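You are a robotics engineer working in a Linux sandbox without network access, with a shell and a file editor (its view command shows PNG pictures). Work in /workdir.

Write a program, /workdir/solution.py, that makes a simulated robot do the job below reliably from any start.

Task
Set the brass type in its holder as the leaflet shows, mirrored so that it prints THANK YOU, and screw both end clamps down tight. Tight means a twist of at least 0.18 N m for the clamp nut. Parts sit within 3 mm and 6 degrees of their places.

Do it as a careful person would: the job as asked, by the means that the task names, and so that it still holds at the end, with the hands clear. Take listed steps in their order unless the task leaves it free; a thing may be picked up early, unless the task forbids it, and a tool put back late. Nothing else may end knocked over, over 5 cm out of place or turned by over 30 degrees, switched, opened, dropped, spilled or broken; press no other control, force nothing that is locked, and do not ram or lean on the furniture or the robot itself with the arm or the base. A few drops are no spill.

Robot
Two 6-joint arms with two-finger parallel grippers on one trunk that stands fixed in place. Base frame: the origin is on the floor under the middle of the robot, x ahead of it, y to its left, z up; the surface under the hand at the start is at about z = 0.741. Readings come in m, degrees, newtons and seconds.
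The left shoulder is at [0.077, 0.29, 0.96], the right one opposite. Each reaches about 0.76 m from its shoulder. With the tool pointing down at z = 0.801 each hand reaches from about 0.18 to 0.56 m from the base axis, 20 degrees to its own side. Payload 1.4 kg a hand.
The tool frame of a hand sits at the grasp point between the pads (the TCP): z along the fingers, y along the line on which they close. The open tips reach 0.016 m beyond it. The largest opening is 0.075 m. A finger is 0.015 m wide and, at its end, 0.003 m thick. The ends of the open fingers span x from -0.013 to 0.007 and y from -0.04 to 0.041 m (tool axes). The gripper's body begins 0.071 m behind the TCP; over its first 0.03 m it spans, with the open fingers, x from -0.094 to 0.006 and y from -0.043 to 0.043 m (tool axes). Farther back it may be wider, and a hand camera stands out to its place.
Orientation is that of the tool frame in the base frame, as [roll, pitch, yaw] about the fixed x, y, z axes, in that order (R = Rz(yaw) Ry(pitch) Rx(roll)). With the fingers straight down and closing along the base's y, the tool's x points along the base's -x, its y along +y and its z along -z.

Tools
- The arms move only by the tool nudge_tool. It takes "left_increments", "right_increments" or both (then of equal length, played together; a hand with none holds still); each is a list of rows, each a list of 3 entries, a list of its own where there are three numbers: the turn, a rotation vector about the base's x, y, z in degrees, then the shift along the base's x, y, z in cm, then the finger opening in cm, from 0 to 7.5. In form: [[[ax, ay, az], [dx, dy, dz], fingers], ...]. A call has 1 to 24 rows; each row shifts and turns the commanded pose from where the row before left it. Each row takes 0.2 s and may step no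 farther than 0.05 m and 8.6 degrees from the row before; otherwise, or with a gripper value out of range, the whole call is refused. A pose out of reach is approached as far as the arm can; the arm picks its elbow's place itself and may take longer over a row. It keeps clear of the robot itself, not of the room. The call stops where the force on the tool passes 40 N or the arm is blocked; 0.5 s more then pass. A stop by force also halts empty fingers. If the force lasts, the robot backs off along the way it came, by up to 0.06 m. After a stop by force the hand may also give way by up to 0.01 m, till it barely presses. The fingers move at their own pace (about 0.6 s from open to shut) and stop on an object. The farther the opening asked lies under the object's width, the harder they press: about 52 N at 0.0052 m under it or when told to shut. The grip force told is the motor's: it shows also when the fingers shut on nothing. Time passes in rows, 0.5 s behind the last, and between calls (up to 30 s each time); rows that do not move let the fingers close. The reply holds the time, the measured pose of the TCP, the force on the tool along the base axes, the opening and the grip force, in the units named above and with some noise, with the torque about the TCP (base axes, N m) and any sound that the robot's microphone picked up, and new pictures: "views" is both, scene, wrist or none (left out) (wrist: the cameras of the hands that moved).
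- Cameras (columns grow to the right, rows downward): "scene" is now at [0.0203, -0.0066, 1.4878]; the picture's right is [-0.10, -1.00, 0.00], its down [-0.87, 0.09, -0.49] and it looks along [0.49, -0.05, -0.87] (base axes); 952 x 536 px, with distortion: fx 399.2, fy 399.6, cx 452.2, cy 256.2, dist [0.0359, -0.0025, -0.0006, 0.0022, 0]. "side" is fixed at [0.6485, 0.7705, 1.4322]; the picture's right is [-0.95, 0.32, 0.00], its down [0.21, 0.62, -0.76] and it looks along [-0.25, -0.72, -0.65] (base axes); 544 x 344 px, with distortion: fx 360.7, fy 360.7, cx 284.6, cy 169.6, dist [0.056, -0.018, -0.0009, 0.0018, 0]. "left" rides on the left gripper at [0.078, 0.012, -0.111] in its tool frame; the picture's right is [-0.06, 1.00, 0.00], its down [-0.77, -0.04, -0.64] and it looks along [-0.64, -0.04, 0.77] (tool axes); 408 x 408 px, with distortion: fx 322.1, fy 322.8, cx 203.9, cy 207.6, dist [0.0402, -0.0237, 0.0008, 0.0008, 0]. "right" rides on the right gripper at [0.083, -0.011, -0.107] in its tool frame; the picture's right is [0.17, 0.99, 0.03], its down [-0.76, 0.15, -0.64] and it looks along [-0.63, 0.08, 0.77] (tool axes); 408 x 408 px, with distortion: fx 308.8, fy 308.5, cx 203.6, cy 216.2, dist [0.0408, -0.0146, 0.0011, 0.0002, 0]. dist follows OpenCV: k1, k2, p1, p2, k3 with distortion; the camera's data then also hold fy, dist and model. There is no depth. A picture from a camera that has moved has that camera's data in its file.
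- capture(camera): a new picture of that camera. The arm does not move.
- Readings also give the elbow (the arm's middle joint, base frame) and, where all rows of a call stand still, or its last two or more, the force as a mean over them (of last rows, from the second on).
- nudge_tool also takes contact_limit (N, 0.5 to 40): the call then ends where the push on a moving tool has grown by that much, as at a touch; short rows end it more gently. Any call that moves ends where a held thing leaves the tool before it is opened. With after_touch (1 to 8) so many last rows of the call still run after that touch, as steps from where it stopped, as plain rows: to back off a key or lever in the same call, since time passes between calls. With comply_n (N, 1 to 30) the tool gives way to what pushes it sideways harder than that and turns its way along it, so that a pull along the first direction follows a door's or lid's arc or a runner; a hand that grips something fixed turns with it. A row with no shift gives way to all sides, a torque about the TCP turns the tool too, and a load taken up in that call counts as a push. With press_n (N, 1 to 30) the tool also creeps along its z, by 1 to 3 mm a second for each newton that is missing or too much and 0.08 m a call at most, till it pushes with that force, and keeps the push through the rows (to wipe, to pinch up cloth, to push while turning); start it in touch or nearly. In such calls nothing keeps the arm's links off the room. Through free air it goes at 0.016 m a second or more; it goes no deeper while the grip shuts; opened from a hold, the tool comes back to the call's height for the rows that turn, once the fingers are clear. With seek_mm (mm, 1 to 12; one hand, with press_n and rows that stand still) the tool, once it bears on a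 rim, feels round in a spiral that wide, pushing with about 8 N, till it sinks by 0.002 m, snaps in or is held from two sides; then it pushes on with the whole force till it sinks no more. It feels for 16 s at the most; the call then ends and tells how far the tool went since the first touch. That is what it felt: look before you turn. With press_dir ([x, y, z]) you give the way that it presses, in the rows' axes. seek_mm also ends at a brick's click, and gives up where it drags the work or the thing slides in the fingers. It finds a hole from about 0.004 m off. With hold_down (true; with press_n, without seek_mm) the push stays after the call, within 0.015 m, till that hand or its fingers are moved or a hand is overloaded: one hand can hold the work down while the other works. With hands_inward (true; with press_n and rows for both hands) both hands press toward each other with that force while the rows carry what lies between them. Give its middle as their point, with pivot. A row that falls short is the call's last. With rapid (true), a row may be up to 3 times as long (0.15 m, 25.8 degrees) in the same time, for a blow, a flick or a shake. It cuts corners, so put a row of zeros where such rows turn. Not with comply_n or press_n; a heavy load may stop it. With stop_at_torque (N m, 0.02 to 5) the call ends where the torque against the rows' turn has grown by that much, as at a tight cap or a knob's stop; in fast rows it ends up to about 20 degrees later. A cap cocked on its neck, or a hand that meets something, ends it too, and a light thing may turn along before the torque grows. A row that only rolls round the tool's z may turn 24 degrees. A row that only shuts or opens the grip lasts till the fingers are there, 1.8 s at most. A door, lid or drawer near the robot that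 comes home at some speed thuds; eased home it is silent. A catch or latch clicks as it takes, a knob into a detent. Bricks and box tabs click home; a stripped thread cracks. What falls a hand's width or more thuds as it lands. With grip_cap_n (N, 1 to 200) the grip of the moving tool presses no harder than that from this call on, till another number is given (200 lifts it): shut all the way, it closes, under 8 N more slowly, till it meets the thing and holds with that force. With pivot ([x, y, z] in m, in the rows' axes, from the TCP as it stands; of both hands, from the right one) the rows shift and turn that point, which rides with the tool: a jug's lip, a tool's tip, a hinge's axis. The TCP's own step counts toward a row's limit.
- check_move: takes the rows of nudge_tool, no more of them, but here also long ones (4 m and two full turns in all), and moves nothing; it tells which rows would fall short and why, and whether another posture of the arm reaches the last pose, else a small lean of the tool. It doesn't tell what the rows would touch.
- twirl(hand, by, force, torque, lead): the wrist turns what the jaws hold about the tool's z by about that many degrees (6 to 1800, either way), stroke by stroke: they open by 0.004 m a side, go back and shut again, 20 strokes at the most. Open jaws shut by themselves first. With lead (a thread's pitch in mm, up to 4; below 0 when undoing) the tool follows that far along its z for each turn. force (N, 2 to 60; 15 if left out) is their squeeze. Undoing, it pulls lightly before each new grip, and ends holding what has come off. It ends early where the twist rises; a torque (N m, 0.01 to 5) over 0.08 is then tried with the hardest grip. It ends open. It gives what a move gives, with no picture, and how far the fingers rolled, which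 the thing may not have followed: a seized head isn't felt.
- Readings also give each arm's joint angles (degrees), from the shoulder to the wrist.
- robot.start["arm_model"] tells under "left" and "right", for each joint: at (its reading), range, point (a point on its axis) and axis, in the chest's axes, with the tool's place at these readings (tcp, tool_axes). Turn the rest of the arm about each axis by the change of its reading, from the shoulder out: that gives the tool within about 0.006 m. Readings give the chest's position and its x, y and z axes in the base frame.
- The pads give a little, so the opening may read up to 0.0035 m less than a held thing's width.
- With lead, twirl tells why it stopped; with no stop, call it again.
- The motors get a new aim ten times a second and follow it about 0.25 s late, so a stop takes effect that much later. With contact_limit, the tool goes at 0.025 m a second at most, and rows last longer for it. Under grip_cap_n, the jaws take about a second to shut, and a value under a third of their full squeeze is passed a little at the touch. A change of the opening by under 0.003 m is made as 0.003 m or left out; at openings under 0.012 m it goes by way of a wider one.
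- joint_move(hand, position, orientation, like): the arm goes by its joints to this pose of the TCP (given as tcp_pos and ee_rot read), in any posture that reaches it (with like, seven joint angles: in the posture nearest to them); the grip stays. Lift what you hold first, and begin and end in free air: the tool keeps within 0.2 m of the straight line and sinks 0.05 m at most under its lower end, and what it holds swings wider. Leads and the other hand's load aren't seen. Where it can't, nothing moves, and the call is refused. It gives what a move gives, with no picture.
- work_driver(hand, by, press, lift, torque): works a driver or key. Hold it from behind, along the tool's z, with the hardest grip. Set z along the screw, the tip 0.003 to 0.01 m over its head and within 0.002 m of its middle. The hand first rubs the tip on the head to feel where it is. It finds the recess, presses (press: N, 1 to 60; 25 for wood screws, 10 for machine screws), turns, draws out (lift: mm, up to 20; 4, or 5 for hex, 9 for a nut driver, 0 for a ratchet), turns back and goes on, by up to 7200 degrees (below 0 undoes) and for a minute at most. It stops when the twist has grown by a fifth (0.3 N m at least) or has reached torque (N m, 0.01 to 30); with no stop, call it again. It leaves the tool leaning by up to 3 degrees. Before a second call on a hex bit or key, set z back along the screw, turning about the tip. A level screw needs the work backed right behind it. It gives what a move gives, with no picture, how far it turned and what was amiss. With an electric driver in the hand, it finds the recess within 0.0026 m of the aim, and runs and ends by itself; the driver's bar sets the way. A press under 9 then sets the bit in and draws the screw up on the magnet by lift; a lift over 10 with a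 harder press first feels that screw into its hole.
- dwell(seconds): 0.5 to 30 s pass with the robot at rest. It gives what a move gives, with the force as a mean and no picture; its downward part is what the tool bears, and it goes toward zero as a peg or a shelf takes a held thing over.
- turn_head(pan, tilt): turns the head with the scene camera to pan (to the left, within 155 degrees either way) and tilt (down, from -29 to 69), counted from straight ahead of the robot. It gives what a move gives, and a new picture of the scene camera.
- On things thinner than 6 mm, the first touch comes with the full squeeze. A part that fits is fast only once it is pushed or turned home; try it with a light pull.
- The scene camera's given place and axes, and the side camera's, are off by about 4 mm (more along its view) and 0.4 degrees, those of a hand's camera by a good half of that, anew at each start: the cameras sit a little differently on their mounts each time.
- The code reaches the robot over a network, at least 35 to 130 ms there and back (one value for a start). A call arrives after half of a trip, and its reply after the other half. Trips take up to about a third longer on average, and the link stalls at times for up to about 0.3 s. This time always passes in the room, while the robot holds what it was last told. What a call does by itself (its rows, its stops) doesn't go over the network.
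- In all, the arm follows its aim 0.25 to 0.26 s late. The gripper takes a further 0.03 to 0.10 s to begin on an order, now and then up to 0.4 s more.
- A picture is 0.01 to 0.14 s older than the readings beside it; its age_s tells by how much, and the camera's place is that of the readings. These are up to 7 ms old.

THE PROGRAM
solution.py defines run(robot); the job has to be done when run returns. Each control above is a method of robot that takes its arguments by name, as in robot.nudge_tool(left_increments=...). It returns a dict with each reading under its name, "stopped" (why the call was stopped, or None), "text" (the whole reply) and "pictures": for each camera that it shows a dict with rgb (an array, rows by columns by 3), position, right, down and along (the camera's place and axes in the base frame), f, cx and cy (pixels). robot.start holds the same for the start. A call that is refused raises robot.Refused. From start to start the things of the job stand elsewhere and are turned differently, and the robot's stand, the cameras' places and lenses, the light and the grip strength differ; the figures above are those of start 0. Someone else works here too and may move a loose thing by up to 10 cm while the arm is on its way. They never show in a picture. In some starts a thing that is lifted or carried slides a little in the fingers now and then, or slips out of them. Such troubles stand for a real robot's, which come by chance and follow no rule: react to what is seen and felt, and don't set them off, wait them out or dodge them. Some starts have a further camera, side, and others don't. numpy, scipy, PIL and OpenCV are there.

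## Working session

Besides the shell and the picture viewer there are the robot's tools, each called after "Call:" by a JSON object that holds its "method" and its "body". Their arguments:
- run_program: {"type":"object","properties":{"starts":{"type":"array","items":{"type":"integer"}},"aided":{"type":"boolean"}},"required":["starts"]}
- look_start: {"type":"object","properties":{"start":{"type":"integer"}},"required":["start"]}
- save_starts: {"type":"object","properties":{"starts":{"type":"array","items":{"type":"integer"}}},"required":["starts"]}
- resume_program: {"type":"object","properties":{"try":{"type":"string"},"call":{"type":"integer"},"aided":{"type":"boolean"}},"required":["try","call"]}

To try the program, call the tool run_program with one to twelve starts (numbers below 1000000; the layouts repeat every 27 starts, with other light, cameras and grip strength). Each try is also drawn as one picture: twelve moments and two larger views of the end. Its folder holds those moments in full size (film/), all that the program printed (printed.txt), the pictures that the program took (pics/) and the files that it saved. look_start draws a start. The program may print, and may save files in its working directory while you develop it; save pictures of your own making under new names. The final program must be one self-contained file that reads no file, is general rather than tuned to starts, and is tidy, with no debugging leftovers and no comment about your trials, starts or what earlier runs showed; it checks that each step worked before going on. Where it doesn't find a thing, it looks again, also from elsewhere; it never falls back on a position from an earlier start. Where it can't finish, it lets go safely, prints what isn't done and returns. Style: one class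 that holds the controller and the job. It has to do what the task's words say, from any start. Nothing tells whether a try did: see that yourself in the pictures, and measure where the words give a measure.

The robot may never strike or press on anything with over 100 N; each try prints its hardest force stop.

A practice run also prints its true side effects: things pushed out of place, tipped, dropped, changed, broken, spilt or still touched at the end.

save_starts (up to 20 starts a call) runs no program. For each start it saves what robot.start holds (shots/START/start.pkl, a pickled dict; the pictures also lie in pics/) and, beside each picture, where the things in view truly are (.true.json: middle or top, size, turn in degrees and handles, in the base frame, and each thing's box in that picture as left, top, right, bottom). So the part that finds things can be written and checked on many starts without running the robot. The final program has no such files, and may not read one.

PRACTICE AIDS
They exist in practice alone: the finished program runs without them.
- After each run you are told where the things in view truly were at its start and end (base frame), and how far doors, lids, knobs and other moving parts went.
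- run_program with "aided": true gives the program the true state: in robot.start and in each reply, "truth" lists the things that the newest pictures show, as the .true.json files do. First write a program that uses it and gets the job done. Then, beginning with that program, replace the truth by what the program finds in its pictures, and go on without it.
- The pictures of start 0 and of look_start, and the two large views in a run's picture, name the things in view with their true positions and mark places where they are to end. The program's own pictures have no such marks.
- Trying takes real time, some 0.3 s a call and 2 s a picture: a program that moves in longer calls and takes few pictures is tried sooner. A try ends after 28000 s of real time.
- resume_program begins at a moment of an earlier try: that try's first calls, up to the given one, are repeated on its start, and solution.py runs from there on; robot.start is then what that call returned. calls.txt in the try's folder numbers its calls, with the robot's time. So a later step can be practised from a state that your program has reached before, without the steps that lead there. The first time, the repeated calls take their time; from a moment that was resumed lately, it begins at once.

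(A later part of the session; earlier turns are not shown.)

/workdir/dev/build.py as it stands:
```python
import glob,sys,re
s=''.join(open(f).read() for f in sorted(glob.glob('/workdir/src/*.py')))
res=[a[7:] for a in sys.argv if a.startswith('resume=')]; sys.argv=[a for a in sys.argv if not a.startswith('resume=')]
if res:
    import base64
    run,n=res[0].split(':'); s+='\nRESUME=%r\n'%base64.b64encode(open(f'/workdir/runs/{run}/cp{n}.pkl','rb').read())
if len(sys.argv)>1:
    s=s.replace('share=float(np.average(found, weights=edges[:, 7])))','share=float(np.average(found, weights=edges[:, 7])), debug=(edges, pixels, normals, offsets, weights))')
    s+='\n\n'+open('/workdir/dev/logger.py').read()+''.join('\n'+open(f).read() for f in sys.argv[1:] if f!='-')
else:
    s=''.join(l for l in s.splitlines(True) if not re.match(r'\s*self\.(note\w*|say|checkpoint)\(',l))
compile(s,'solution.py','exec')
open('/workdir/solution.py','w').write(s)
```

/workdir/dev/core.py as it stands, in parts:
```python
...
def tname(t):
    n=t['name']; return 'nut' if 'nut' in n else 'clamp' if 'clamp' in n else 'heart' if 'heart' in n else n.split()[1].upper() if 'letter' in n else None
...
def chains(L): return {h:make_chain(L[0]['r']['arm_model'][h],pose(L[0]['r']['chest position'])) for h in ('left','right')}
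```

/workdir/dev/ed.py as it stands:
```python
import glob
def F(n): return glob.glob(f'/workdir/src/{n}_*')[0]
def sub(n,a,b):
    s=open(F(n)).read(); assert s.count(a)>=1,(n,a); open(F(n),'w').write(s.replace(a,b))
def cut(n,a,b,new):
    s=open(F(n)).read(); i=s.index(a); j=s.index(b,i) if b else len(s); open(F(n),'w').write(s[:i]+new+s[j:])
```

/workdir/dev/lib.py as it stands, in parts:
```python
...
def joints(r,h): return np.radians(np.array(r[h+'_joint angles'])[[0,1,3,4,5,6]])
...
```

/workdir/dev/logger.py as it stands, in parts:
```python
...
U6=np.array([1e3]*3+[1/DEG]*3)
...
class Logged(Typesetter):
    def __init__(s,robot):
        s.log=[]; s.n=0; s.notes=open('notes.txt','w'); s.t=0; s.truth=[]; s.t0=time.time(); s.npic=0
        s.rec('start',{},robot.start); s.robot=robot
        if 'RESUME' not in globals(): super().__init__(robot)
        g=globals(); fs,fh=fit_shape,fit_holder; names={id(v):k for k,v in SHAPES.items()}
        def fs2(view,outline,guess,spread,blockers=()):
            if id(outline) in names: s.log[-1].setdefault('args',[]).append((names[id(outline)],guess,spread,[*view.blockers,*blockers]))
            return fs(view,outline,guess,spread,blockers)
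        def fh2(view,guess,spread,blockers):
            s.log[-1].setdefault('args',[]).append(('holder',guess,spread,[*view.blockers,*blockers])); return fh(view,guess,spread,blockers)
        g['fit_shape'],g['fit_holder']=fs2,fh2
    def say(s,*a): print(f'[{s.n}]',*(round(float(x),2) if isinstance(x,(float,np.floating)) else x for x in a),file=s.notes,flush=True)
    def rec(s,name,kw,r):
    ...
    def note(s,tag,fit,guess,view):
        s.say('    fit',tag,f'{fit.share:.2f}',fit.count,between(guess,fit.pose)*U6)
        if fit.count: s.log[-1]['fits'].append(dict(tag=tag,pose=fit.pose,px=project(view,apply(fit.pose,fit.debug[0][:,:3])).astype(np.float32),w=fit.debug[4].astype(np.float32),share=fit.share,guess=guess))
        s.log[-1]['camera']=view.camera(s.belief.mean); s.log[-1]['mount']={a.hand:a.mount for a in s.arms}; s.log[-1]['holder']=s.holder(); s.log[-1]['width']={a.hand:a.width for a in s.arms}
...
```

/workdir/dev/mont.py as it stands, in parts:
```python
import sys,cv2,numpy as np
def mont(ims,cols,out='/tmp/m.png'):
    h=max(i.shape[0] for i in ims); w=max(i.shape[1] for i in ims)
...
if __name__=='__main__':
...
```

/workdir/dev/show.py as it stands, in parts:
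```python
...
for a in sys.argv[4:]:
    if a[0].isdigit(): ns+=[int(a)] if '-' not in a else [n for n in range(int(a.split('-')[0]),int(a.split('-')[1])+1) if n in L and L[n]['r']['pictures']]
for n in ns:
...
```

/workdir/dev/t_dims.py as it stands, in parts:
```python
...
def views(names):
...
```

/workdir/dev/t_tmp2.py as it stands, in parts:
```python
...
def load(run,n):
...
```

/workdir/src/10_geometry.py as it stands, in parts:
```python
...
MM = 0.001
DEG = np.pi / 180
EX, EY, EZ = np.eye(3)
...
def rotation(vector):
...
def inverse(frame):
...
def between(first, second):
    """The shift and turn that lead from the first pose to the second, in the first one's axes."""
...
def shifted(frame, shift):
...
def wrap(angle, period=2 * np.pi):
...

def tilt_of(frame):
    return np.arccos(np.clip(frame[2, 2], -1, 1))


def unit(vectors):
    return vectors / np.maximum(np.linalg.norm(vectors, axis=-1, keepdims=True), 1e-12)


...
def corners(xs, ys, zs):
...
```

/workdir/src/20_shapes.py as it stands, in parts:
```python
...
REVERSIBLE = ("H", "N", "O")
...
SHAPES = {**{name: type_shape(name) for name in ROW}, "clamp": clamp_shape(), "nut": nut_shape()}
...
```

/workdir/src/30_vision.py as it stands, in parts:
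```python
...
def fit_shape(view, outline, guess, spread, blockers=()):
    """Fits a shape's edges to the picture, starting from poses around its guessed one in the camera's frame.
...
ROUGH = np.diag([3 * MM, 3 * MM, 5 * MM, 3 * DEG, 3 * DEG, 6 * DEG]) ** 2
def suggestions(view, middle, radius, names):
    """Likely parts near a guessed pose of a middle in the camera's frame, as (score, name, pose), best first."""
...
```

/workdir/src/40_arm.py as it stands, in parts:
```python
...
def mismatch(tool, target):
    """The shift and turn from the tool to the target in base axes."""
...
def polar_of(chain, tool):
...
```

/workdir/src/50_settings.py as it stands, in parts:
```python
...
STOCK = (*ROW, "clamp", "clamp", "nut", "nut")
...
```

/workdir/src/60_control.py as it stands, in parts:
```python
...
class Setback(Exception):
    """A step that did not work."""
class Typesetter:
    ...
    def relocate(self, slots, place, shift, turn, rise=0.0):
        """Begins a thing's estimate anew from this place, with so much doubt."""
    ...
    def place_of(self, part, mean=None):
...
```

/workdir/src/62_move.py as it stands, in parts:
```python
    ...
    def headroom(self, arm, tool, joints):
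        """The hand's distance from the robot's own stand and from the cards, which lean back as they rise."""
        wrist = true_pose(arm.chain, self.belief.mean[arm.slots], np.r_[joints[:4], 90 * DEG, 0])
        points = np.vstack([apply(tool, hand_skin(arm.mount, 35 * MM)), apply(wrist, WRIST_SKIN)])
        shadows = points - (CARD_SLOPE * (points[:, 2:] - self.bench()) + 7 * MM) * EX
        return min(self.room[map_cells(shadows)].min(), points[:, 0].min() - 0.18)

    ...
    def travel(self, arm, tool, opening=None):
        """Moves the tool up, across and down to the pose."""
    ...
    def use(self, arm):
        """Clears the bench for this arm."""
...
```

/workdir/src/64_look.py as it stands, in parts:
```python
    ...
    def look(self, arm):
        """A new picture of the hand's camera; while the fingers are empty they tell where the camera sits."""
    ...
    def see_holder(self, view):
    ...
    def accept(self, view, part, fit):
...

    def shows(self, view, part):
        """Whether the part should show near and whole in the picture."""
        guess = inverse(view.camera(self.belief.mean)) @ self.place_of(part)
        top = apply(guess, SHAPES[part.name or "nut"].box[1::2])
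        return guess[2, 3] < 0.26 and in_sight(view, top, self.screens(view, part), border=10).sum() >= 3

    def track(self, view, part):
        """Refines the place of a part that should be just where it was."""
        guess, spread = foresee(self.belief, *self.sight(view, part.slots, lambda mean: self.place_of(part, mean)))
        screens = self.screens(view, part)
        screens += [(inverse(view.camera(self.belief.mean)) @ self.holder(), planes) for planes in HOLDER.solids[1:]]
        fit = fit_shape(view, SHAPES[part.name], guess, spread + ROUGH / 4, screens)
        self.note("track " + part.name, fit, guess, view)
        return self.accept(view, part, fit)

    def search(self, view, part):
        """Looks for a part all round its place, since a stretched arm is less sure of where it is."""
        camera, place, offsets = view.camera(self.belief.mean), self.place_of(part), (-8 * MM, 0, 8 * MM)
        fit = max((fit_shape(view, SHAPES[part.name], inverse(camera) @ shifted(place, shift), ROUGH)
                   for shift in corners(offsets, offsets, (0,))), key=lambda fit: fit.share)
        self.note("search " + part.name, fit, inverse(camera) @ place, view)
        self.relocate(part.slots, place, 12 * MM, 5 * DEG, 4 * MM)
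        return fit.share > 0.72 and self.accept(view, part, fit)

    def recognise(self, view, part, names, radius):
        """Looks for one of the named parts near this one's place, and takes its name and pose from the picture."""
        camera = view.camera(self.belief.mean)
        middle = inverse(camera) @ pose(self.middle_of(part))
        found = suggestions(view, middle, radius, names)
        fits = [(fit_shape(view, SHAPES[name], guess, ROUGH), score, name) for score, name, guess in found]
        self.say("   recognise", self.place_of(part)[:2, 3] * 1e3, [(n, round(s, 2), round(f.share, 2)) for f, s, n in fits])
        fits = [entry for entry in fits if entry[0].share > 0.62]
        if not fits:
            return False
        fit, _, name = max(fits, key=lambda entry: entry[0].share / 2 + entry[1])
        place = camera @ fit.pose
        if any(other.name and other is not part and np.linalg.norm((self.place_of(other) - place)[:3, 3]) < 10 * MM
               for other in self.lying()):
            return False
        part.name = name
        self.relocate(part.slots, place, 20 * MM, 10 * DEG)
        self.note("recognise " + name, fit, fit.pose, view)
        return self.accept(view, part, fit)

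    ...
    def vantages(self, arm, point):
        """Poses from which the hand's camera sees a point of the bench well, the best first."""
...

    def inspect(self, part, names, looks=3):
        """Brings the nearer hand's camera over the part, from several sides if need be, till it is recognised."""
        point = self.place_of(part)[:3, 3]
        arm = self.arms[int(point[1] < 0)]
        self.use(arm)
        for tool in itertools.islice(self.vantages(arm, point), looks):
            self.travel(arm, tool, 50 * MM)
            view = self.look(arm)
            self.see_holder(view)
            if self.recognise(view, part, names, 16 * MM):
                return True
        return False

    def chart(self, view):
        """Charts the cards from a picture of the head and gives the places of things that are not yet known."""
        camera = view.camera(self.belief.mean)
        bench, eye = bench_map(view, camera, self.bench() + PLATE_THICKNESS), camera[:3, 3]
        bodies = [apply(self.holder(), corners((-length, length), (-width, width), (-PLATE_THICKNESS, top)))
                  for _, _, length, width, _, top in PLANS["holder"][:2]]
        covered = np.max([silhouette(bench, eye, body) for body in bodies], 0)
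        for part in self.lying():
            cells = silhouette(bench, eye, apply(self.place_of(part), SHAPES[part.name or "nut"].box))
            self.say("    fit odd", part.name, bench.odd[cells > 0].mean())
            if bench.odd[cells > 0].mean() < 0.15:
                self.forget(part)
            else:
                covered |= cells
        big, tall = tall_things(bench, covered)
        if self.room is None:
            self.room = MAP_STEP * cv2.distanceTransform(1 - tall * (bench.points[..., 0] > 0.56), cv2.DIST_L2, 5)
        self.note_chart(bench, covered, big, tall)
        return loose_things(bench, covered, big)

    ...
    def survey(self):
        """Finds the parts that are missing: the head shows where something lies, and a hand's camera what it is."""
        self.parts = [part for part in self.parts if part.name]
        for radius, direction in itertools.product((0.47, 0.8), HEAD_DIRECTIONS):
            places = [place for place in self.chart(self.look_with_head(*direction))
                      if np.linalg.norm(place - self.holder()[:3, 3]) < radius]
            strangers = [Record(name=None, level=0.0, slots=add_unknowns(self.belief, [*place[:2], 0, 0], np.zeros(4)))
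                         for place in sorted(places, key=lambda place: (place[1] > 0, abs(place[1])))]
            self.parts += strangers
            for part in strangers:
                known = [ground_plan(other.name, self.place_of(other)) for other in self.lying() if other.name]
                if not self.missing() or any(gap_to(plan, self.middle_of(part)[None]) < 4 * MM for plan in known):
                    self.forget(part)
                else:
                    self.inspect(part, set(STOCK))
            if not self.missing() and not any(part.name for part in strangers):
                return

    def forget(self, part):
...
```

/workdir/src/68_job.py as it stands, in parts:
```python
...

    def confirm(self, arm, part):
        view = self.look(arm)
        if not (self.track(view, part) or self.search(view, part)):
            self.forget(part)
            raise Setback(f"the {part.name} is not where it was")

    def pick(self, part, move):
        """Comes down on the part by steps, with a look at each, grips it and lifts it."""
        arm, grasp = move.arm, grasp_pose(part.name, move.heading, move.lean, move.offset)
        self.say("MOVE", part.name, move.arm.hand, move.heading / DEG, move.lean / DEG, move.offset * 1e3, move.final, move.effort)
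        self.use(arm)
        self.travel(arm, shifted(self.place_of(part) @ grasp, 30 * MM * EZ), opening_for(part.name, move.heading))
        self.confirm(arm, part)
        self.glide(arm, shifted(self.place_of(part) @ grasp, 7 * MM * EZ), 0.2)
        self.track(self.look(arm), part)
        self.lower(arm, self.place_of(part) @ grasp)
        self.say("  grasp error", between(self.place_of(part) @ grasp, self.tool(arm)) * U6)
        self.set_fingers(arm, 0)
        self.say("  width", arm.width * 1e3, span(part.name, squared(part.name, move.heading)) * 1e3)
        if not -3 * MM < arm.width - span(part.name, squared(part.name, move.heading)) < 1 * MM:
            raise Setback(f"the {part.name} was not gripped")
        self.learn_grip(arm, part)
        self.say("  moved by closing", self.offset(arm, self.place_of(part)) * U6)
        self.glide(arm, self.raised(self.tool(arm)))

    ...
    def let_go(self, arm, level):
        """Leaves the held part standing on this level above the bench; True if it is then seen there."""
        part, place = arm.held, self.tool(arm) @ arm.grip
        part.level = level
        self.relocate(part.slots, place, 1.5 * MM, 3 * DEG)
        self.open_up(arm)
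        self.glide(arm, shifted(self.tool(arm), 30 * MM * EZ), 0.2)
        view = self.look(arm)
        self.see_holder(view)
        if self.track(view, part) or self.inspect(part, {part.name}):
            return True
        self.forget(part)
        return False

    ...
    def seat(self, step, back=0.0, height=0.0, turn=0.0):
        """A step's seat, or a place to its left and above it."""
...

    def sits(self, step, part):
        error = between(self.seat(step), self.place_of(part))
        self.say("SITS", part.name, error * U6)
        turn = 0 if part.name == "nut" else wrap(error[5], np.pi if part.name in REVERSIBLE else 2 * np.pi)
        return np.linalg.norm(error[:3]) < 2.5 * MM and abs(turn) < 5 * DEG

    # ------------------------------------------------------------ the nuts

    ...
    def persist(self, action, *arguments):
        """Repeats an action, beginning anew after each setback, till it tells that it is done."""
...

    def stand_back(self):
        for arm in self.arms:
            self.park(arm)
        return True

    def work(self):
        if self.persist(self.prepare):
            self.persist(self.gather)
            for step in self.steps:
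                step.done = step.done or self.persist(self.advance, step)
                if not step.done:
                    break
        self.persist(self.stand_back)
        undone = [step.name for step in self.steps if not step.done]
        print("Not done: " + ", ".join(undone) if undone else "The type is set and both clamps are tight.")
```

Call:
{"method": "run_program", "body": {"starts": [39,93,120,62,88], "aided": true}}

```text
start 39: the program ran to its end; ended at 197 s after 123 calls; force stops 0; side effects: none; picture: runs/036_start39/film.png
truly, at the start (base frame, m): letter t type middle [0.465, -0.002, 0.749], turned 127.0 degrees; letter h type middle [0.706, 0.021, 0.749], turned 133.0 degrees; letter a type middle [0.384, -0.001, 0.749], turned -121.0 degrees; letter n type middle [0.651, 0.283, 0.749], turned -75.0 degrees; letter k type middle [0.555, -0.167, 0.749], turned -80.0 degrees; heart type middle [0.645, 0.146, 0.749], turned -129.0 degrees; letter y type middle [0.418, 0.298, 0.749], turned 111.0 degrees; letter o type middle [0.513, -0.305, 0.749], turned 126.0 degrees; letter u type middle [0.6, 0.299, 0.749], turned -168.0 degrees; end clamp middle [0.505, -0.398, 0.742], turned 85.0 degrees; end clamp middle [0.453, 0.083, 0.742], turned -151.0 degrees; clamp nut middle [0.486, 0.373, 0.743], turned 103.0 degrees; clamp nut middle [0.394, -0.21, 0.743], turned 157.0 degrees
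truly, at the end (base frame, m): letter t type middle [0.465, -0.002, 0.749], turned 127.0 degrees; letter h type middle [0.325, -0.061, 0.749], turned 45.0 degrees; letter a type middle [0.384, -0.001, 0.749], turned -121.0 degrees; letter n type middle [0.651, 0.283, 0.749], turned -75.0 degrees; letter k type middle [0.555, -0.167, 0.749], turned -80.0 degrees; heart type middle [0.323, 0.002, 0.749], turned -135.0 degrees; letter y type middle [0.418, 0.298, 0.749], turned 111.0 degrees; letter o type middle [0.513, -0.305, 0.749], turned 126.0 degrees; letter u type middle [0.6, 0.299, 0.749], turned -168.0 degrees; end clamp middle [0.505, -0.398, 0.742], turned 85.0 degrees; end clamp middle [0.401, 0.155, 0.742], turned -137.0 degrees; clamp nut middle [0.486, 0.373, 0.743], turned 103.0 degrees; clamp nut middle [0.394, -0.21, 0.743], turned 157.0 degrees
Setback: a pose is beyond the left arm's reach
True
calls 123 pics 46 t 197 real 166 cpu 14

start 93: the program ran to its end; ended at 134 s after 80 calls; force stops 0; side effects: none; picture: runs/036_start93/film.png
truly, at the start (base frame, m): letter t type middle [0.465, -0.002, 0.749], turned 127.0 degrees; letter h type middle [0.706, 0.021, 0.749], turned 133.0 degrees; letter a type middle [0.384, -0.001, 0.749], turned -121.0 degrees; letter n type middle [0.651, 0.283, 0.749], turned -75.0 degrees; letter k type middle [0.555, -0.167, 0.749], turned -80.0 degrees; heart type middle [0.645, 0.146, 0.749], turned -129.0 degrees; letter y type middle [0.418, 0.298, 0.749], turned 111.0 degrees; letter o type middle [0.513, -0.305, 0.749], turned 126.0 degrees; letter u type middle [0.6, 0.299, 0.749], turned -168.0 degrees; end clamp middle [0.505, -0.398, 0.742], turned 85.0 degrees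; end clamp middle [0.453, 0.083, 0.742], turned -151.0 degrees; clamp nut middle [0.486, 0.373, 0.743], turned 103.0 degrees; clamp nut middle [0.394, -0.21, 0.743], turned 157.0 degrees
truly, at the end (base frame, m): letter t type middle [0.465, -0.002, 0.749], turned 127.0 degrees; letter h type middle [0.324, 0.002, 0.749], turned 74.0 degrees; letter a type middle [0.384, -0.001, 0.749], turned -121.0 degrees; letter n type middle [0.651, 0.283, 0.749], turned -75.0 degrees; letter k type middle [0.555, -0.167, 0.749], turned -80.0 degrees; heart type middle [0.645, 0.146, 0.749], turned -129.0 degrees; letter y type middle [0.418, 0.298, 0.749], turned 111.0 degrees; letter o type middle [0.513, -0.305, 0.749], turned 126.0 degrees; letter u type middle [0.6, 0.299, 0.749], turned -168.0 degrees; end clamp middle [0.505, -0.398, 0.742], turned 85.0 degrees; end clamp middle [0.453, 0.083, 0.742], turned -151.0 degrees; clamp nut middle [0.486, 0.373, 0.743], turned 103.0 degrees; clamp nut middle [0.394, -0.21, 0.743], turned 157.0 degrees
True
calls 80 pics 33 t 134 real 109 cpu 8

start 120: the program ran to its end; ended at 171 s after 103 calls; force stops 0; side effects: none; picture: runs/036_start120/film.png
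truly, at the start (base frame, m): letter t type middle [0.465, -0.002, 0.749], turned 127.0 degrees; letter h type middle [0.706, 0.021, 0.749], turned 133.0 degrees; letter a type middle [0.384, -0.001, 0.749], turned -121.0 degrees; letter n type middle [0.651, 0.283, 0.749], turned -75.0 degrees; letter k type middle [0.555, -0.167, 0.749], turned -80.0 degrees; heart type middle [0.645, 0.146, 0.749], turned -129.0 degrees; letter y type middle [0.418, 0.298, 0.749], turned 111.0 degrees; letter o type middle [0.513, -0.305, 0.749], turned 126.0 degrees; letter u type middle [0.6, 0.299, 0.749], turned -168.0 degrees; end clamp middle [0.505, -0.398, 0.742], turned 85.0 degrees; end clamp middle [0.453, 0.083, 0.742], turned -151.0 degrees; clamp nut middle [0.486, 0.373, 0.743], turned 103.0 degrees; clamp nut middle [0.394, -0.21, 0.743], turned 157.0 degrees
truly, at the end (base frame, m): letter t type middle [0.465, -0.002, 0.749], turned 127.0 degrees; letter h type middle [0.365, -0.159, 0.749], turned 43.0 degrees; letter a type middle [0.384, -0.001, 0.749], turned -121.0 degrees; letter n type middle [0.651, 0.283, 0.749], turned -75.0 degrees; letter k type middle [0.555, -0.167, 0.749], turned -80.0 degrees; heart type middle [0.645, 0.146, 0.749], turned -129.0 degrees; letter y type middle [0.418, 0.298, 0.749], turned 111.0 degrees; letter o type middle [0.513, -0.305, 0.749], turned 126.0 degrees; letter u type middle [0.6, 0.299, 0.749], turned -168.0 degrees; end clamp middle [0.505, -0.398, 0.742], turned 85.0 degrees; end clamp middle [0.453, 0.083, 0.742], turned -151.0 degrees; clamp nut middle [0.486, 0.373, 0.743], turned 103.0 degrees; clamp nut middle [0.394, -0.21, 0.743], turned 157.0 degrees
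True
calls 103 pics 36 t 171 real 135 cpu 10

start 62: the program ran to its end; ended at 131 s after 81 calls; force stops 0; side effects: none; picture: runs/036_start62/film.png
truly, at the start (base frame, m): letter t type middle [0.695, -0.02, 0.753], turned 56.0 degrees; letter h type middle [0.571, -0.057, 0.753], turned 4.0 degrees; letter a type middle [0.478, 0.292, 0.753], turned 24.0 degrees; letter n type middle [0.55, 0.035, 0.753], turned 6.0 degrees; letter k type middle [0.378, -0.095, 0.753], turned 120.0 degrees; heart type middle [0.571, -0.18, 0.753], turned 38.0 degrees; letter y type middle [0.366, 0.054, 0.753], turned 128.0 degrees; letter o type middle [0.516, 0.168, 0.753], turned -70.0 degrees; letter u type middle [0.394, 0.241, 0.753], turned 104.0 degrees; end clamp middle [0.569, -0.383, 0.746], turned 156.0 degrees; end clamp middle [0.539, 0.277, 0.746], turned -139.0 degrees; clamp nut middle [0.413, -0.211, 0.747], turned -16.0 degrees; clamp nut middle [0.503, -0.393, 0.747], turned 163.0 degrees; proof card middle [0.725, -0.271, 0.848], turned -93.0 degrees
truly, at the end (base frame, m): letter t type middle [0.367, -0.179, 0.753], turned -61.0 degrees; letter h type middle [0.571, -0.057, 0.753], turned 4.0 degrees; letter a type middle [0.478, 0.292, 0.753], turned 24.0 degrees; letter n type middle [0.55, 0.035, 0.753], turned 6.0 degrees; letter k type middle [0.378, -0.095, 0.753], turned 120.0 degrees; heart type middle [0.571, -0.18, 0.753], turned 38.0 degrees; letter y type middle [0.366, 0.054, 0.753], turned 128.0 degrees; letter o type middle [0.516, 0.168, 0.753], turned -70.0 degrees; letter u type middle [0.394, 0.241, 0.753], turned 104.0 degrees; end clamp middle [0.569, -0.383, 0.746], turned 156.0 degrees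; end clamp middle [0.539, 0.277, 0.746], turned -139.0 degrees; clamp nut middle [0.413, -0.211, 0.747], turned -16.0 degrees; clamp nut middle [0.503, -0.393, 0.747], turned 163.0 degrees; proof card middle [0.725, -0.271, 0.848], turned -93.0 degrees
True
calls 81 pics 33 t 131 real 109 cpu 9

start 88: the program ran to its end; ended at 190 s after 116 calls; force stops 0; side effects: none; picture: runs/036_start88/film.png
truly, at the start (base frame, m): letter t type middle [0.604, 0.181, 0.747], turned -2.0 degrees; letter h type middle [0.483, 0.161, 0.747], turned 134.0 degrees; letter a type middle [0.406, -0.01, 0.747], turned -74.0 degrees; letter n type middle [0.699, -0.086, 0.747], turned -98.0 degrees; letter k type middle [0.572, 0.247, 0.747], turned 173.0 degrees; heart type middle [0.384, 0.271, 0.747], turned 106.0 degrees; letter y type middle [0.449, 0.097, 0.747], turned -43.0 degrees; letter o type middle [0.456, -0.032, 0.747], turned -147.0 degrees; letter u type middle [0.53, 0.33, 0.747], turned -145.0 degrees; end clamp middle [0.488, 0.046, 0.74], turned -43.0 degrees; end clamp middle [0.68, 0.005, 0.74], turned 58.0 degrees; clamp nut middle [0.518, -0.294, 0.741], turned -87.0 degrees; clamp nut middle [0.411, 0.38, 0.741], turned 12.0 degrees
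truly, at the end (base frame, m): letter t type middle [0.604, 0.181, 0.747], turned -2.0 degrees; letter h type middle [0.483, 0.161, 0.747], turned 134.0 degrees; letter a type middle [0.406, -0.01, 0.747], turned -74.0 degrees; letter n type middle [0.324, 0.002, 0.747], turned 45.0 degrees; letter k type middle [0.572, 0.247, 0.747], turned 173.0 degrees; heart type middle [0.384, 0.271, 0.747], turned 106.0 degrees; letter y type middle [0.449, 0.097, 0.747], turned -43.0 degrees; letter o type middle [0.456, -0.032, 0.747], turned -147.0 degrees; letter u type middle [0.53, 0.33, 0.747], turned -145.0 degrees; end clamp middle [0.488, 0.046, 0.74], turned -43.0 degrees; end clamp middle [0.351, 0.046, 0.74], turned 45.0 degrees; clamp nut middle [0.518, -0.294, 0.741], turned -87.0 degrees; clamp nut middle [0.411, 0.38, 0.741], turned 12.0 degrees
True
calls 116 pics 40 t 190 real 156 cpu 10
```

```bash
cd /workdir/dev; for s in 39 93 120 62 88; do echo == $s; grep -E "MOVE|SWEEP|SETBACK|swept|search|closing|SLID" ../runs/036_start$s/notes.txt | cut -c1-130; done; python3 - <<'E'
from core import *
L=pickle.load(open('/workdir/runs/036_start39/log.pkl','rb')); last=None
for e in L:
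    c=[t['centre'] for t in e['r'].get('truth',[]) if tname(t)=='clamp' and t['centre'][1]>0]
    if c and c!=last: print(e['n'],e['name'],c,{h:t[:3,3].round(3) for h,t in e.get('tool',{}).items()}); last=c
    if c: prev=e['n']
E
```

```text
== 39
[68] MOVE H left 180.0 55.0 4.0 False 14.81
[71] SETBACK a pose is beyond the left arm's reach
[71] MOVE heart left 90.0 36.0 0.0 False 6.68
[84]   moved by closing [-0.1 -2.4 -0.  -0.   0.   0.2]
[98] MOVE H left 180.0 55.0 0.0 False 14.52
[108]   moved by closing [ 0.8  0.2 -0.  -0.2  0.   0. ]
[113]    SLID [ 0.5  0.   1.1  0.1 -3.5  0. ]
== 93
[55] MOVE H left 180.0 55.0 -7.0 False 12.31
[66]   moved by closing [-1.2 -1.1 -0.  -0.5  0.   0.8]
[70]    SLID [-1.6  0.1  0.5  0.  -4.  -0.1]
== 120
[53] SWEEP H left [-21.  705.3 753.2  87.6  -0.  -50. ] [-31.7 -73.5   0. ] 41.14
[65]   swept [ 1.5  2.5 -2.1  0.3  0.   0.5]
[74] MOVE H right 255.0 55.0 -7.0 False 14.68
[78]     fit search H 0.94 104 [15.1 -7.3  6.6 -0.6  0.2 -0.3]
[87]   moved by closing [ -1.    5.1  -0.   -0.    0.5 -15.2]
== 62
[53] MOVE T right 330.0 51.0 -5.5 False 14.43
[66]   moved by closing [  3.8  -2.8  -0.   -0.1  -0.  -30. ]
[71]    SLID [ 0.3 -0.1  1.2  0.   1.6  0.1]
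== 88
[59] MOVE N right 270.0 47.0 -7.0 False 9.19
[71]   moved by closing [-0.3  1.1  0.  -0.   0.  -0.7]
[86] MOVE clamp right 330.0 47.0 -7.0 False 16.03
[102]   moved by closing [  6.8  -5.5   0.   -0.6   0.  -29.7]
0 start [[0.453, 0.083, 0.742]] {}
39 nudge_tool [[0.401, 0.155, 0.742]] {'left': array([0.428, 0.067, 0.822]), 'right': array([ 0.298, -0.481,  0.997])}
```

```bash
cd /workdir/dev; cat > t_sag.py <<'E'
from core import *
np.set_printoptions(precision=1)
for run in sorted(glob.glob('/workdir/runs/03[2456]_*')):
    L=pickle.load(open(run+'/log.pkl','rb')); C=chains(L); run=run.split('/')[-1]
    for e in L:
        for f in e['fits']:
            h=list(e['r']['pictures'])[0]
            if h=='scene' or f['tag'].split()[0] not in('track','search') or f['share']<.65: continue
            p=polar_of(C[h],e['tool'][h])
            if p[4]<40*DEG or p[2]<.775: continue
            P=e['camera']@f['pose']; G=e['camera']@f['guess']; R=rotation(p[0]*EZ); m=mismatch(G,P)
            print(run[2:].replace('start',''),e['n'],h[0],f['tag'].split()[1][:2],(p/[DEG,MM,MM,DEG,DEG,DEG])[[0,1,3,4]].round().astype(int),(e['q'][h]/DEG).round().astype(int),m[:3]@R*1e3,m[3:]@R/DEG)
E
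python3 t_sag.py; python3 show.py 036_start120 3 1.3 74 78 80
```

```text
2_28 779 l O [ -6 589 -37  47] [  1  59  68  15  61 -29] [-2.  -0.9  0.2] [ 0.4  0.6 -1.9]
2_28 781 l O [ -6 591 -38  47] [  1  61  69  12  61 -30] [-1.   0.4  0.7] [-0.2 -0.3 -1.3]
2_28 801 l O [-48 398 -88  46] [  35   44   91   56   45 -103] [-0.7 -1.2  1.8] [ 0.1  0.7 -0.7]
2_30 585 l K [-24 646  27  42] [ 29  70  42  26 111  23] [-2.4  1.1 -0.7] [-0.5  0.4  0.5]
2_30 609 l K [-49 397 -41  42] [ 42  23 130  -9  62 -41] [ 0.3 -0.5  0.6] [-0.3  0.4  0.9]
2_31 615 l he [-28 649  -3  46] [28 70 49 16 89 -3] [ 1.  -0.4 -0. ] [-0.3  0.6  0.4]
2_31 638 l he [-48 396 -72  44] [ 36  36 106  33  49 -83] [ 0.3 -0.5  0.2] [-0.1  0.1 -1.4]
2_33 832 r nu [ 18 659  -3  47] [18 70 50 12 91  8] [ 0.8 -1.1 -0.2] [ 0.1 -0.1 -0. ]
2_33 856 r nu [ 49 392  26  47] [ 41  25 139 -27  65 -18] [ 1.5  0.1 -0. ] [ 0.9 -0.1 -0. ]
2_38 436 l N [-21 644 -35  46] [ 16  74  40  25  62 -30] [-0.7 -0.7  0.3] [ 0.4  0.9 -0. ]
2_38 461 l N [-47 395 -89  47] [  34   45   93   52   44 -107] [-0.8 -0.6  1.9] [-0.3  0.3  1.4]
4_44 1016 r cl [ 16 655  24  48] [ 12  71  47  16  69 -19] [-1.5 -0.1 -0.8] [-0.1 -0.5  0.2]
4_44 1033 r cl [ 15 652  39  51] [  8  75  41  22  55 -33] [-0.3  1.2 -0.6] [ 0.  -0.3  0.3]
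4_44 1054 r cl [ 49 384  71  51] [ 33  36 113  25  38 -84] [0.7 1.  0.4] [ 0.4  0.2 -0.1]
4_45 693 r Y [ 29 662 -13  46] [ 31  73  39  23 101  12] [-1.2  1.4 -0.1] [0.1 0.3 1. ]
4_45 695 r Y [ 29 661 -12  46] [ 31  75  41  20 101  11] [-1.6  0.2  0.3] [ 0.3 -1.6  0.5]
4_45 715 r Y [ 49 400  26  48] [ 42  21 136 -21  67 -23] [1.3 0.3 1.5] [0.5 0.1 0.9]
4_46 541 r K [ 24 609 -44  42] [ 29  66  46  35 120  42] [-1.5 -1.1  0.3] [-0.   0.7  0.3]
4_46 543 r K [ 23 606 -44  42] [ 29  68  50  30 120  41] [-0.8  1.1  0.1] [-0.1  0.7 -0. ]
4_46 564 r K [ 49 395  11  43] [ 47  19 137 -20  80 -10] [-0.2  0.   1.2] [0.2 0.7 0.8]
5_34 62 r N [ 19 657 -29  47] [ 24  74  38  23 114  28] [ 1.4 -2.4 -0.9] [0.3 1.5 2.3]
5_34 86 r N [ 47 395  88  47] [  34   43   94   52   44 -103] [-1.1  4.2  2.7] [0.9 1.  0.4]
5_35 56 l T [-27 692  -8  55] [26 76 40  9 84 -4] [-2.7  0.9  0.5] [0.6 0.4 0.8]
5_35 76 l T [-47 393 -73  55] [ 31  38 107  34  36 -88] [ 0.3 -0.4  1.1] [-0.5 -0.3 -0.1]
5_39 56 l H [-24 699 -24  54] [ 19  82  27  16  65 -18] [5.7 0.5 2.8] [-0.3 -1.4  0.4]
5_66 56 l H [-23 700 -24  55] [ 19  78  35  11  65 -18] [ 5.   0.7 -0.3] [ 0.4  0.5 -0.2]
5_66 80 l H [-47 397 -73  55] [ 31  36 112  25  33 -88] [-0.6  1.8  2.5] [-1.6  0.  -0.9]
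6_120 78 r H [ 21 658  32  55] [ 14  78  34  23  58 -22] [-6.1 15.6  6.6] [ 0.3 -0.6 -0.3]
6_120 103 r H [ 26 327 -71  56] [ 44  30 122  31 145  92] [ 0.6 -1.4  0.8] [ 0.  1. -2.]
6_39 71 l H [-23 702 -25  55] [ 19  81  28  15  65 -18] [6.1 0.8 2.7] [-0.  -0.6  0.8]
6_39 102 l H [-23 701 -24  55] [ 18  82  27  15  65 -17] [ 2.4 -0.2  2. ] [-0.1 -1.2  0.6]
6_39 104 l H [-23 704 -24  56] [ 18  85  25  14  65 -17] [ 3.3 -0.   3.8] [0.3 0.7 0.2]
6_39 123 l H [-53 443 -82  60] [  37   53   82   53   28 -104] [ 1.2 -1.1  1.7] [-2.   0.   4.6]
6_62 56 r T [ 24 672   2  50] [23 72 45 11 87 -4] [ 2.3 -1.4  0.6] [ 0.3 -0.3 -0.2]
6_62 58 r T [ 24 676   2  51] [23 75 44  9 87 -4] [-0.9  1.  -0.5] [ 0.1 -1.   0.5]
6_62 81 r T [ 25 322 -85  54] [ 44  35 113  49 140 109] [ 0.6 -2.4  1. ] [-0.4  0.2  0.1]
6_88 62 r N [ 19 659 -28  47] [ 24  73  40  22 113  26] [ 0.4 -1.6 -0.6] [0.3 1.7 0.8]
6_88 86 r N [ 47 397  88  47] [  34   44   94   52   44 -104] [0.7 1.4 3.4] [-0.2  0.7  0.5]
6_88 90 r cl [ 26 685   2  47] [26 80 28 22 89  2] [4.8 6.2 2.9] [ 1.3 -0.9  1.4]
6_88 116 r cl [ 50 444  -5  48] [ 53  29 132 -32  95   8] [-0.5 -0.2 -0.7] [ 0.4  0.2 -0.4]
6_93 58 l H [-23 688 -25  55] [ 18  74  42   8  65 -18] [3.  0.3 1.8] [ 0.3 -0.  -0.2]
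6_93 80 l H [-46 385 -59  59] [ 29  30 128  -4  32 -64] [-0.3  2.   2.7] [-1.  -0.4 -0.3]
```

View /tmp/m.png

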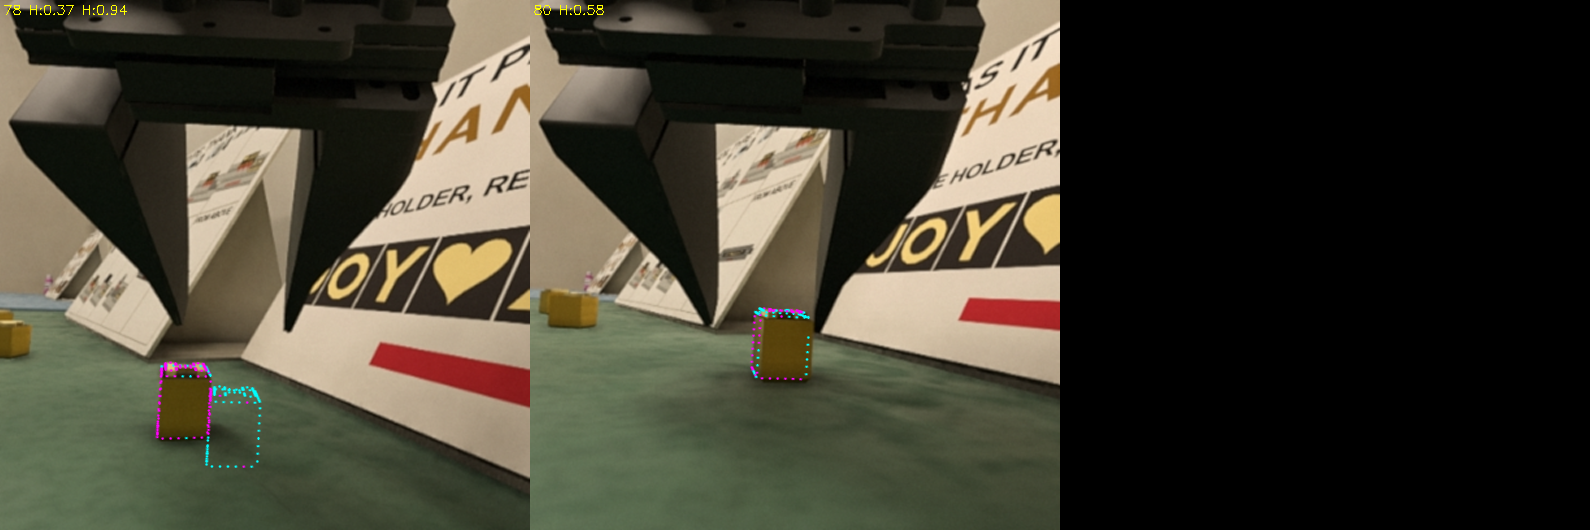

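```bash
cd /workdir/dev; python3 - <<'E'
from ed import *
cut(64,"    def search(self","    def recognise",'''    def search(self, view, part):
        """Looks for a part all round its place, and lays what is amiss to the part rather than to the arm."""
        camera, place, offsets = view.camera(self.belief.mean), self.place_of(part), (-8 * MM, 0, 8 * MM)
        fit = max((fit_shape(view, SHAPES[part.name], inverse(camera) @ shifted(place, shift), ROUGH)
                   for shift in corners(offsets, offsets, (0,))), key=lambda fit: fit.share)
        self.note("search " + part.name, fit, inverse(camera) @ place, view)
        if fit.share < 0.72:
            return False
        self.relocate(part.slots, place, 12 * MM, 5 * DEG, 4 * MM)
        return self.accept(view, part, fit)

    def spot(self, arm, part):
        """Looks at a part that the hand is about to touch; a stretched arm is less sure of where it is."""
        view = self.look(arm)
        if arm.joints[2] < STRETCHED:
            return self.search(view, part) or self.track(view, part)
        return self.track(view, part) or self.search(view, part)

''')
cut(68,"    def confirm","    def pick",'''    def confirm(self, arm, part):
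        if not self.spot(arm, part):
            self.forget(part)
            raise Setback(f"the {part.name} is not where it was")

''')
sub(68,"        self.track(self.look(arm), part)\n","        self.spot(arm, part)\n")
sub(50,"CARD_SLOPE","STRETCHED = 40 * DEG\nCARD_SLOPE")
s=open('logger.py').read()
s=s.replace("        g['fit_shape'],g['fit_holder']=fs2,fh2\n","""        g['fit_shape'],g['fit_holder']=fs2,fh2; am=assimilate
        def am2(*a,**k):
            ok=am(*a,**k)
            if not ok: s.say('GATED')
            return ok
        g['assimilate']=am2
""")
open('logger.py','w').write(s)
E
cat sits.py; cat cp.py; python3 show.py 034_start48 4 1.1 $(grep -E "fit track (U|clamp)" ../runs/034_start48/notes.txt | tail -4 | sed 's/\[\([0-9]*\)\].*/\1/'); tail -3 ../runs/034_start48/notes.txt | cut -c1-200; grep CHECKPOINT ../runs/034_start48/notes.txt | tail -5
```

```text
from core import *
import re
np.set_printoptions(precision=1,suppress=True,linewidth=200)
allb=[]
for r in sorted(glob.glob('/workdir/runs/'+sys.argv[1]+'*')):
    L=pickle.load(open(r+'/log.pkl','rb')); N={e['n']:e for e in L}; T=L[-1]['r']['truth']
    nuts=[t for t in T if tname(t)=='nut']; d={tname(t):t for t in T}
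    a,b=(np.array(t['centre'][:2]) for t in nuts)
    if np.linalg.norm(a-d['T']['centre'][:2])>np.linalg.norm(b-d['T']['centre'][:2]): a,b=b,a
    H=upright([*(a+b)/2,0],np.arctan2(*(a-b)[::-1])); seats={s.name:s.seat for s in leaflet()}
    out=[]; g=None; k=0
    for l in open(r+'/notes.txt'):
        if 'touched down' in l: k+=1
        if 'MOVE' in l: k=0
        m=re.match(r'\[(\d+)\]\s+grounded \[(.*?)\]',l)
        if m: g=float(m[2].split()[0])
        m=re.match(r'\[(\d+)\] SITS (\w+) \[(.*?)\]',l)
        if m and m[2] in ROW:
            t=[t for t in N[int(m[1])]['r']['truth'] if tname(t)==m[2]]
            e=between(H@seats[m[2]],tpose(t[0],BEVEL))[0]*1e3 if t else np.nan
            f=between(H@seats[m[2]],tpose(d[m[2]],BEVEL))[0]*1e3
            s=float(m[3].split()[0]); out.append(f'{m[2][:2]}:{k}x g{g:.1f} s{s:.1f} t{e:.1f} f{f:.1f}'); allb.append((g,s,e,f))
    print(r.split('_')[-1],' | '.join(out))
allb=np.array(allb); print(np.nanmean(allb,0),np.nanstd(allb,0),np.nanstd(allb[:,1]-allb[:,2]),np.nanstd(allb[:,0]-allb[:,2]))
import glob,re,sys,time,pickle
src=''.join(open(f).read() for f in sorted(glob.glob('/workdir/src/*.py')))
exec(''.join(l for l in src.splitlines(True) if not re.match(r'\s*self\.(note\w*|say|checkpoint)\(',l)))
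np.set_printoptions(precision=3,suppress=True,linewidth=200)
def load(run,n):
    s=Typesetter.__new__(Typesetter); vars(s).update(pickle.load(open(f'/workdir/runs/{run}/cp{n}.pkl','rb'))); return s
[1030]    twist 1982.7 3.1 [ 2.  2. 39.] [ 1.6 -0.8  1.8]
[1031]    twist 1985.7 3.47 [-12. -14.  48.] [ 2.9 -2.9  2.5]
[1031] TIGHT 1982.24 [32. 39. 48.]
[745] CHECKPOINT step U
[775] CHECKPOINT step U
[828] CHECKPOINT step clamp
[859] CHECKPOINT step clamp
[913] CHECKPOINT step nut
```

View /tmp/m.png

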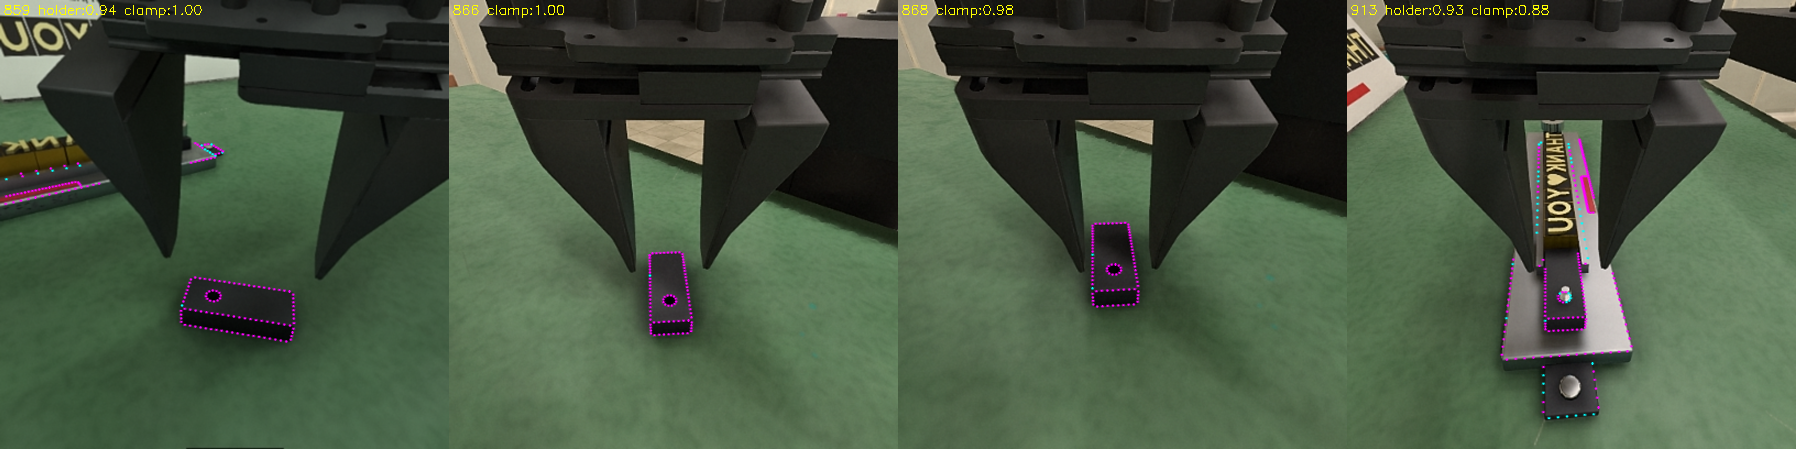

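```bash
cd /workdir/dev; python3 - <<'E'
from ed import *
cut(64,"    def shows(self","    def track(","")
cut(10,"def tilt_of","def unit","")
cut(64,"    def inspect(self","    def chart(",'''    def views(self, part):
        """Pictures of a part by the nearer hand's camera, from one side after another."""
        point = self.place_of(part)[:3, 3]
        arm = self.arms[int(point[1] < 0)]
        self.use(arm)
        for tool in self.vantages(arm, point):
            self.travel(arm, tool, 50 * MM)
            view = self.look(arm)
            self.see_holder(view)
            yield view

    def inspect(self, part):
        """Looks at a thing till it is recognised."""
        return any(self.recognise(view, part) or part.name and self.track(view, part) for view in self.views(part))

''')
sub(64,'''    def recognise(self, view, part, names, radius):
        """Looks for one of the named parts near this one's place, and takes its name and pose from the picture."""''','''    def recognise(self, view, part):
        """Looks for a part near its place, however it is turned; one without a name gets it from the picture."""''')
sub(64,"suggestions(view, middle, radius, names)","suggestions(view, middle, 16 * MM, [part.name] if part.name else SHAPES)")
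sub(64,"self.inspect(part, set(STOCK))","self.inspect(part)")
sub(68,"self.inspect(part, {part.name})","self.inspect(part)")
cut(68,"    def sits(self","    # ------------------------------------------------------------ the nuts",'''    def sits(self, step, part, tolerance=2.5 * MM):
        error = between(self.seat(step), self.place_of(part))
        self.say("SITS", part.name, error * U6)
        turn = 0 if part.name == "nut" else wrap(error[5], np.pi if part.name in REVERSIBLE else 2 * np.pi)
        return np.linalg.norm(error[:3]) < tolerance and abs(turn) < 5 * DEG

''')
sub(68,"    def stand_back(self):",'''    def proofread(self):
        """Looks the finished row over; a step whose part has left its seat no longer counts as done."""
        for step in self.steps:
            part = step.part
            self.relocate(part.slots, self.place_of(part), 1.5 * MM, 3 * DEG)
            step.done = any(self.track(view, part) and self.sits(step, part, 3 * MM) for view in self.views(part))
        return True

    def stand_back(self):''')
cut(68,"        if self.persist(self.prepare):","        self.persist(self.stand_back)",'''        if self.persist(self.prepare):
            self.persist(self.gather)
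            for step in self.steps:
                step.done = step.done or self.persist(self.advance, step)
                if not step.done:
                    break
            else:
                self.persist(self.proofread)
''')
E
cd ..; python3 dev/build.py -
```

```text
(no output)
```

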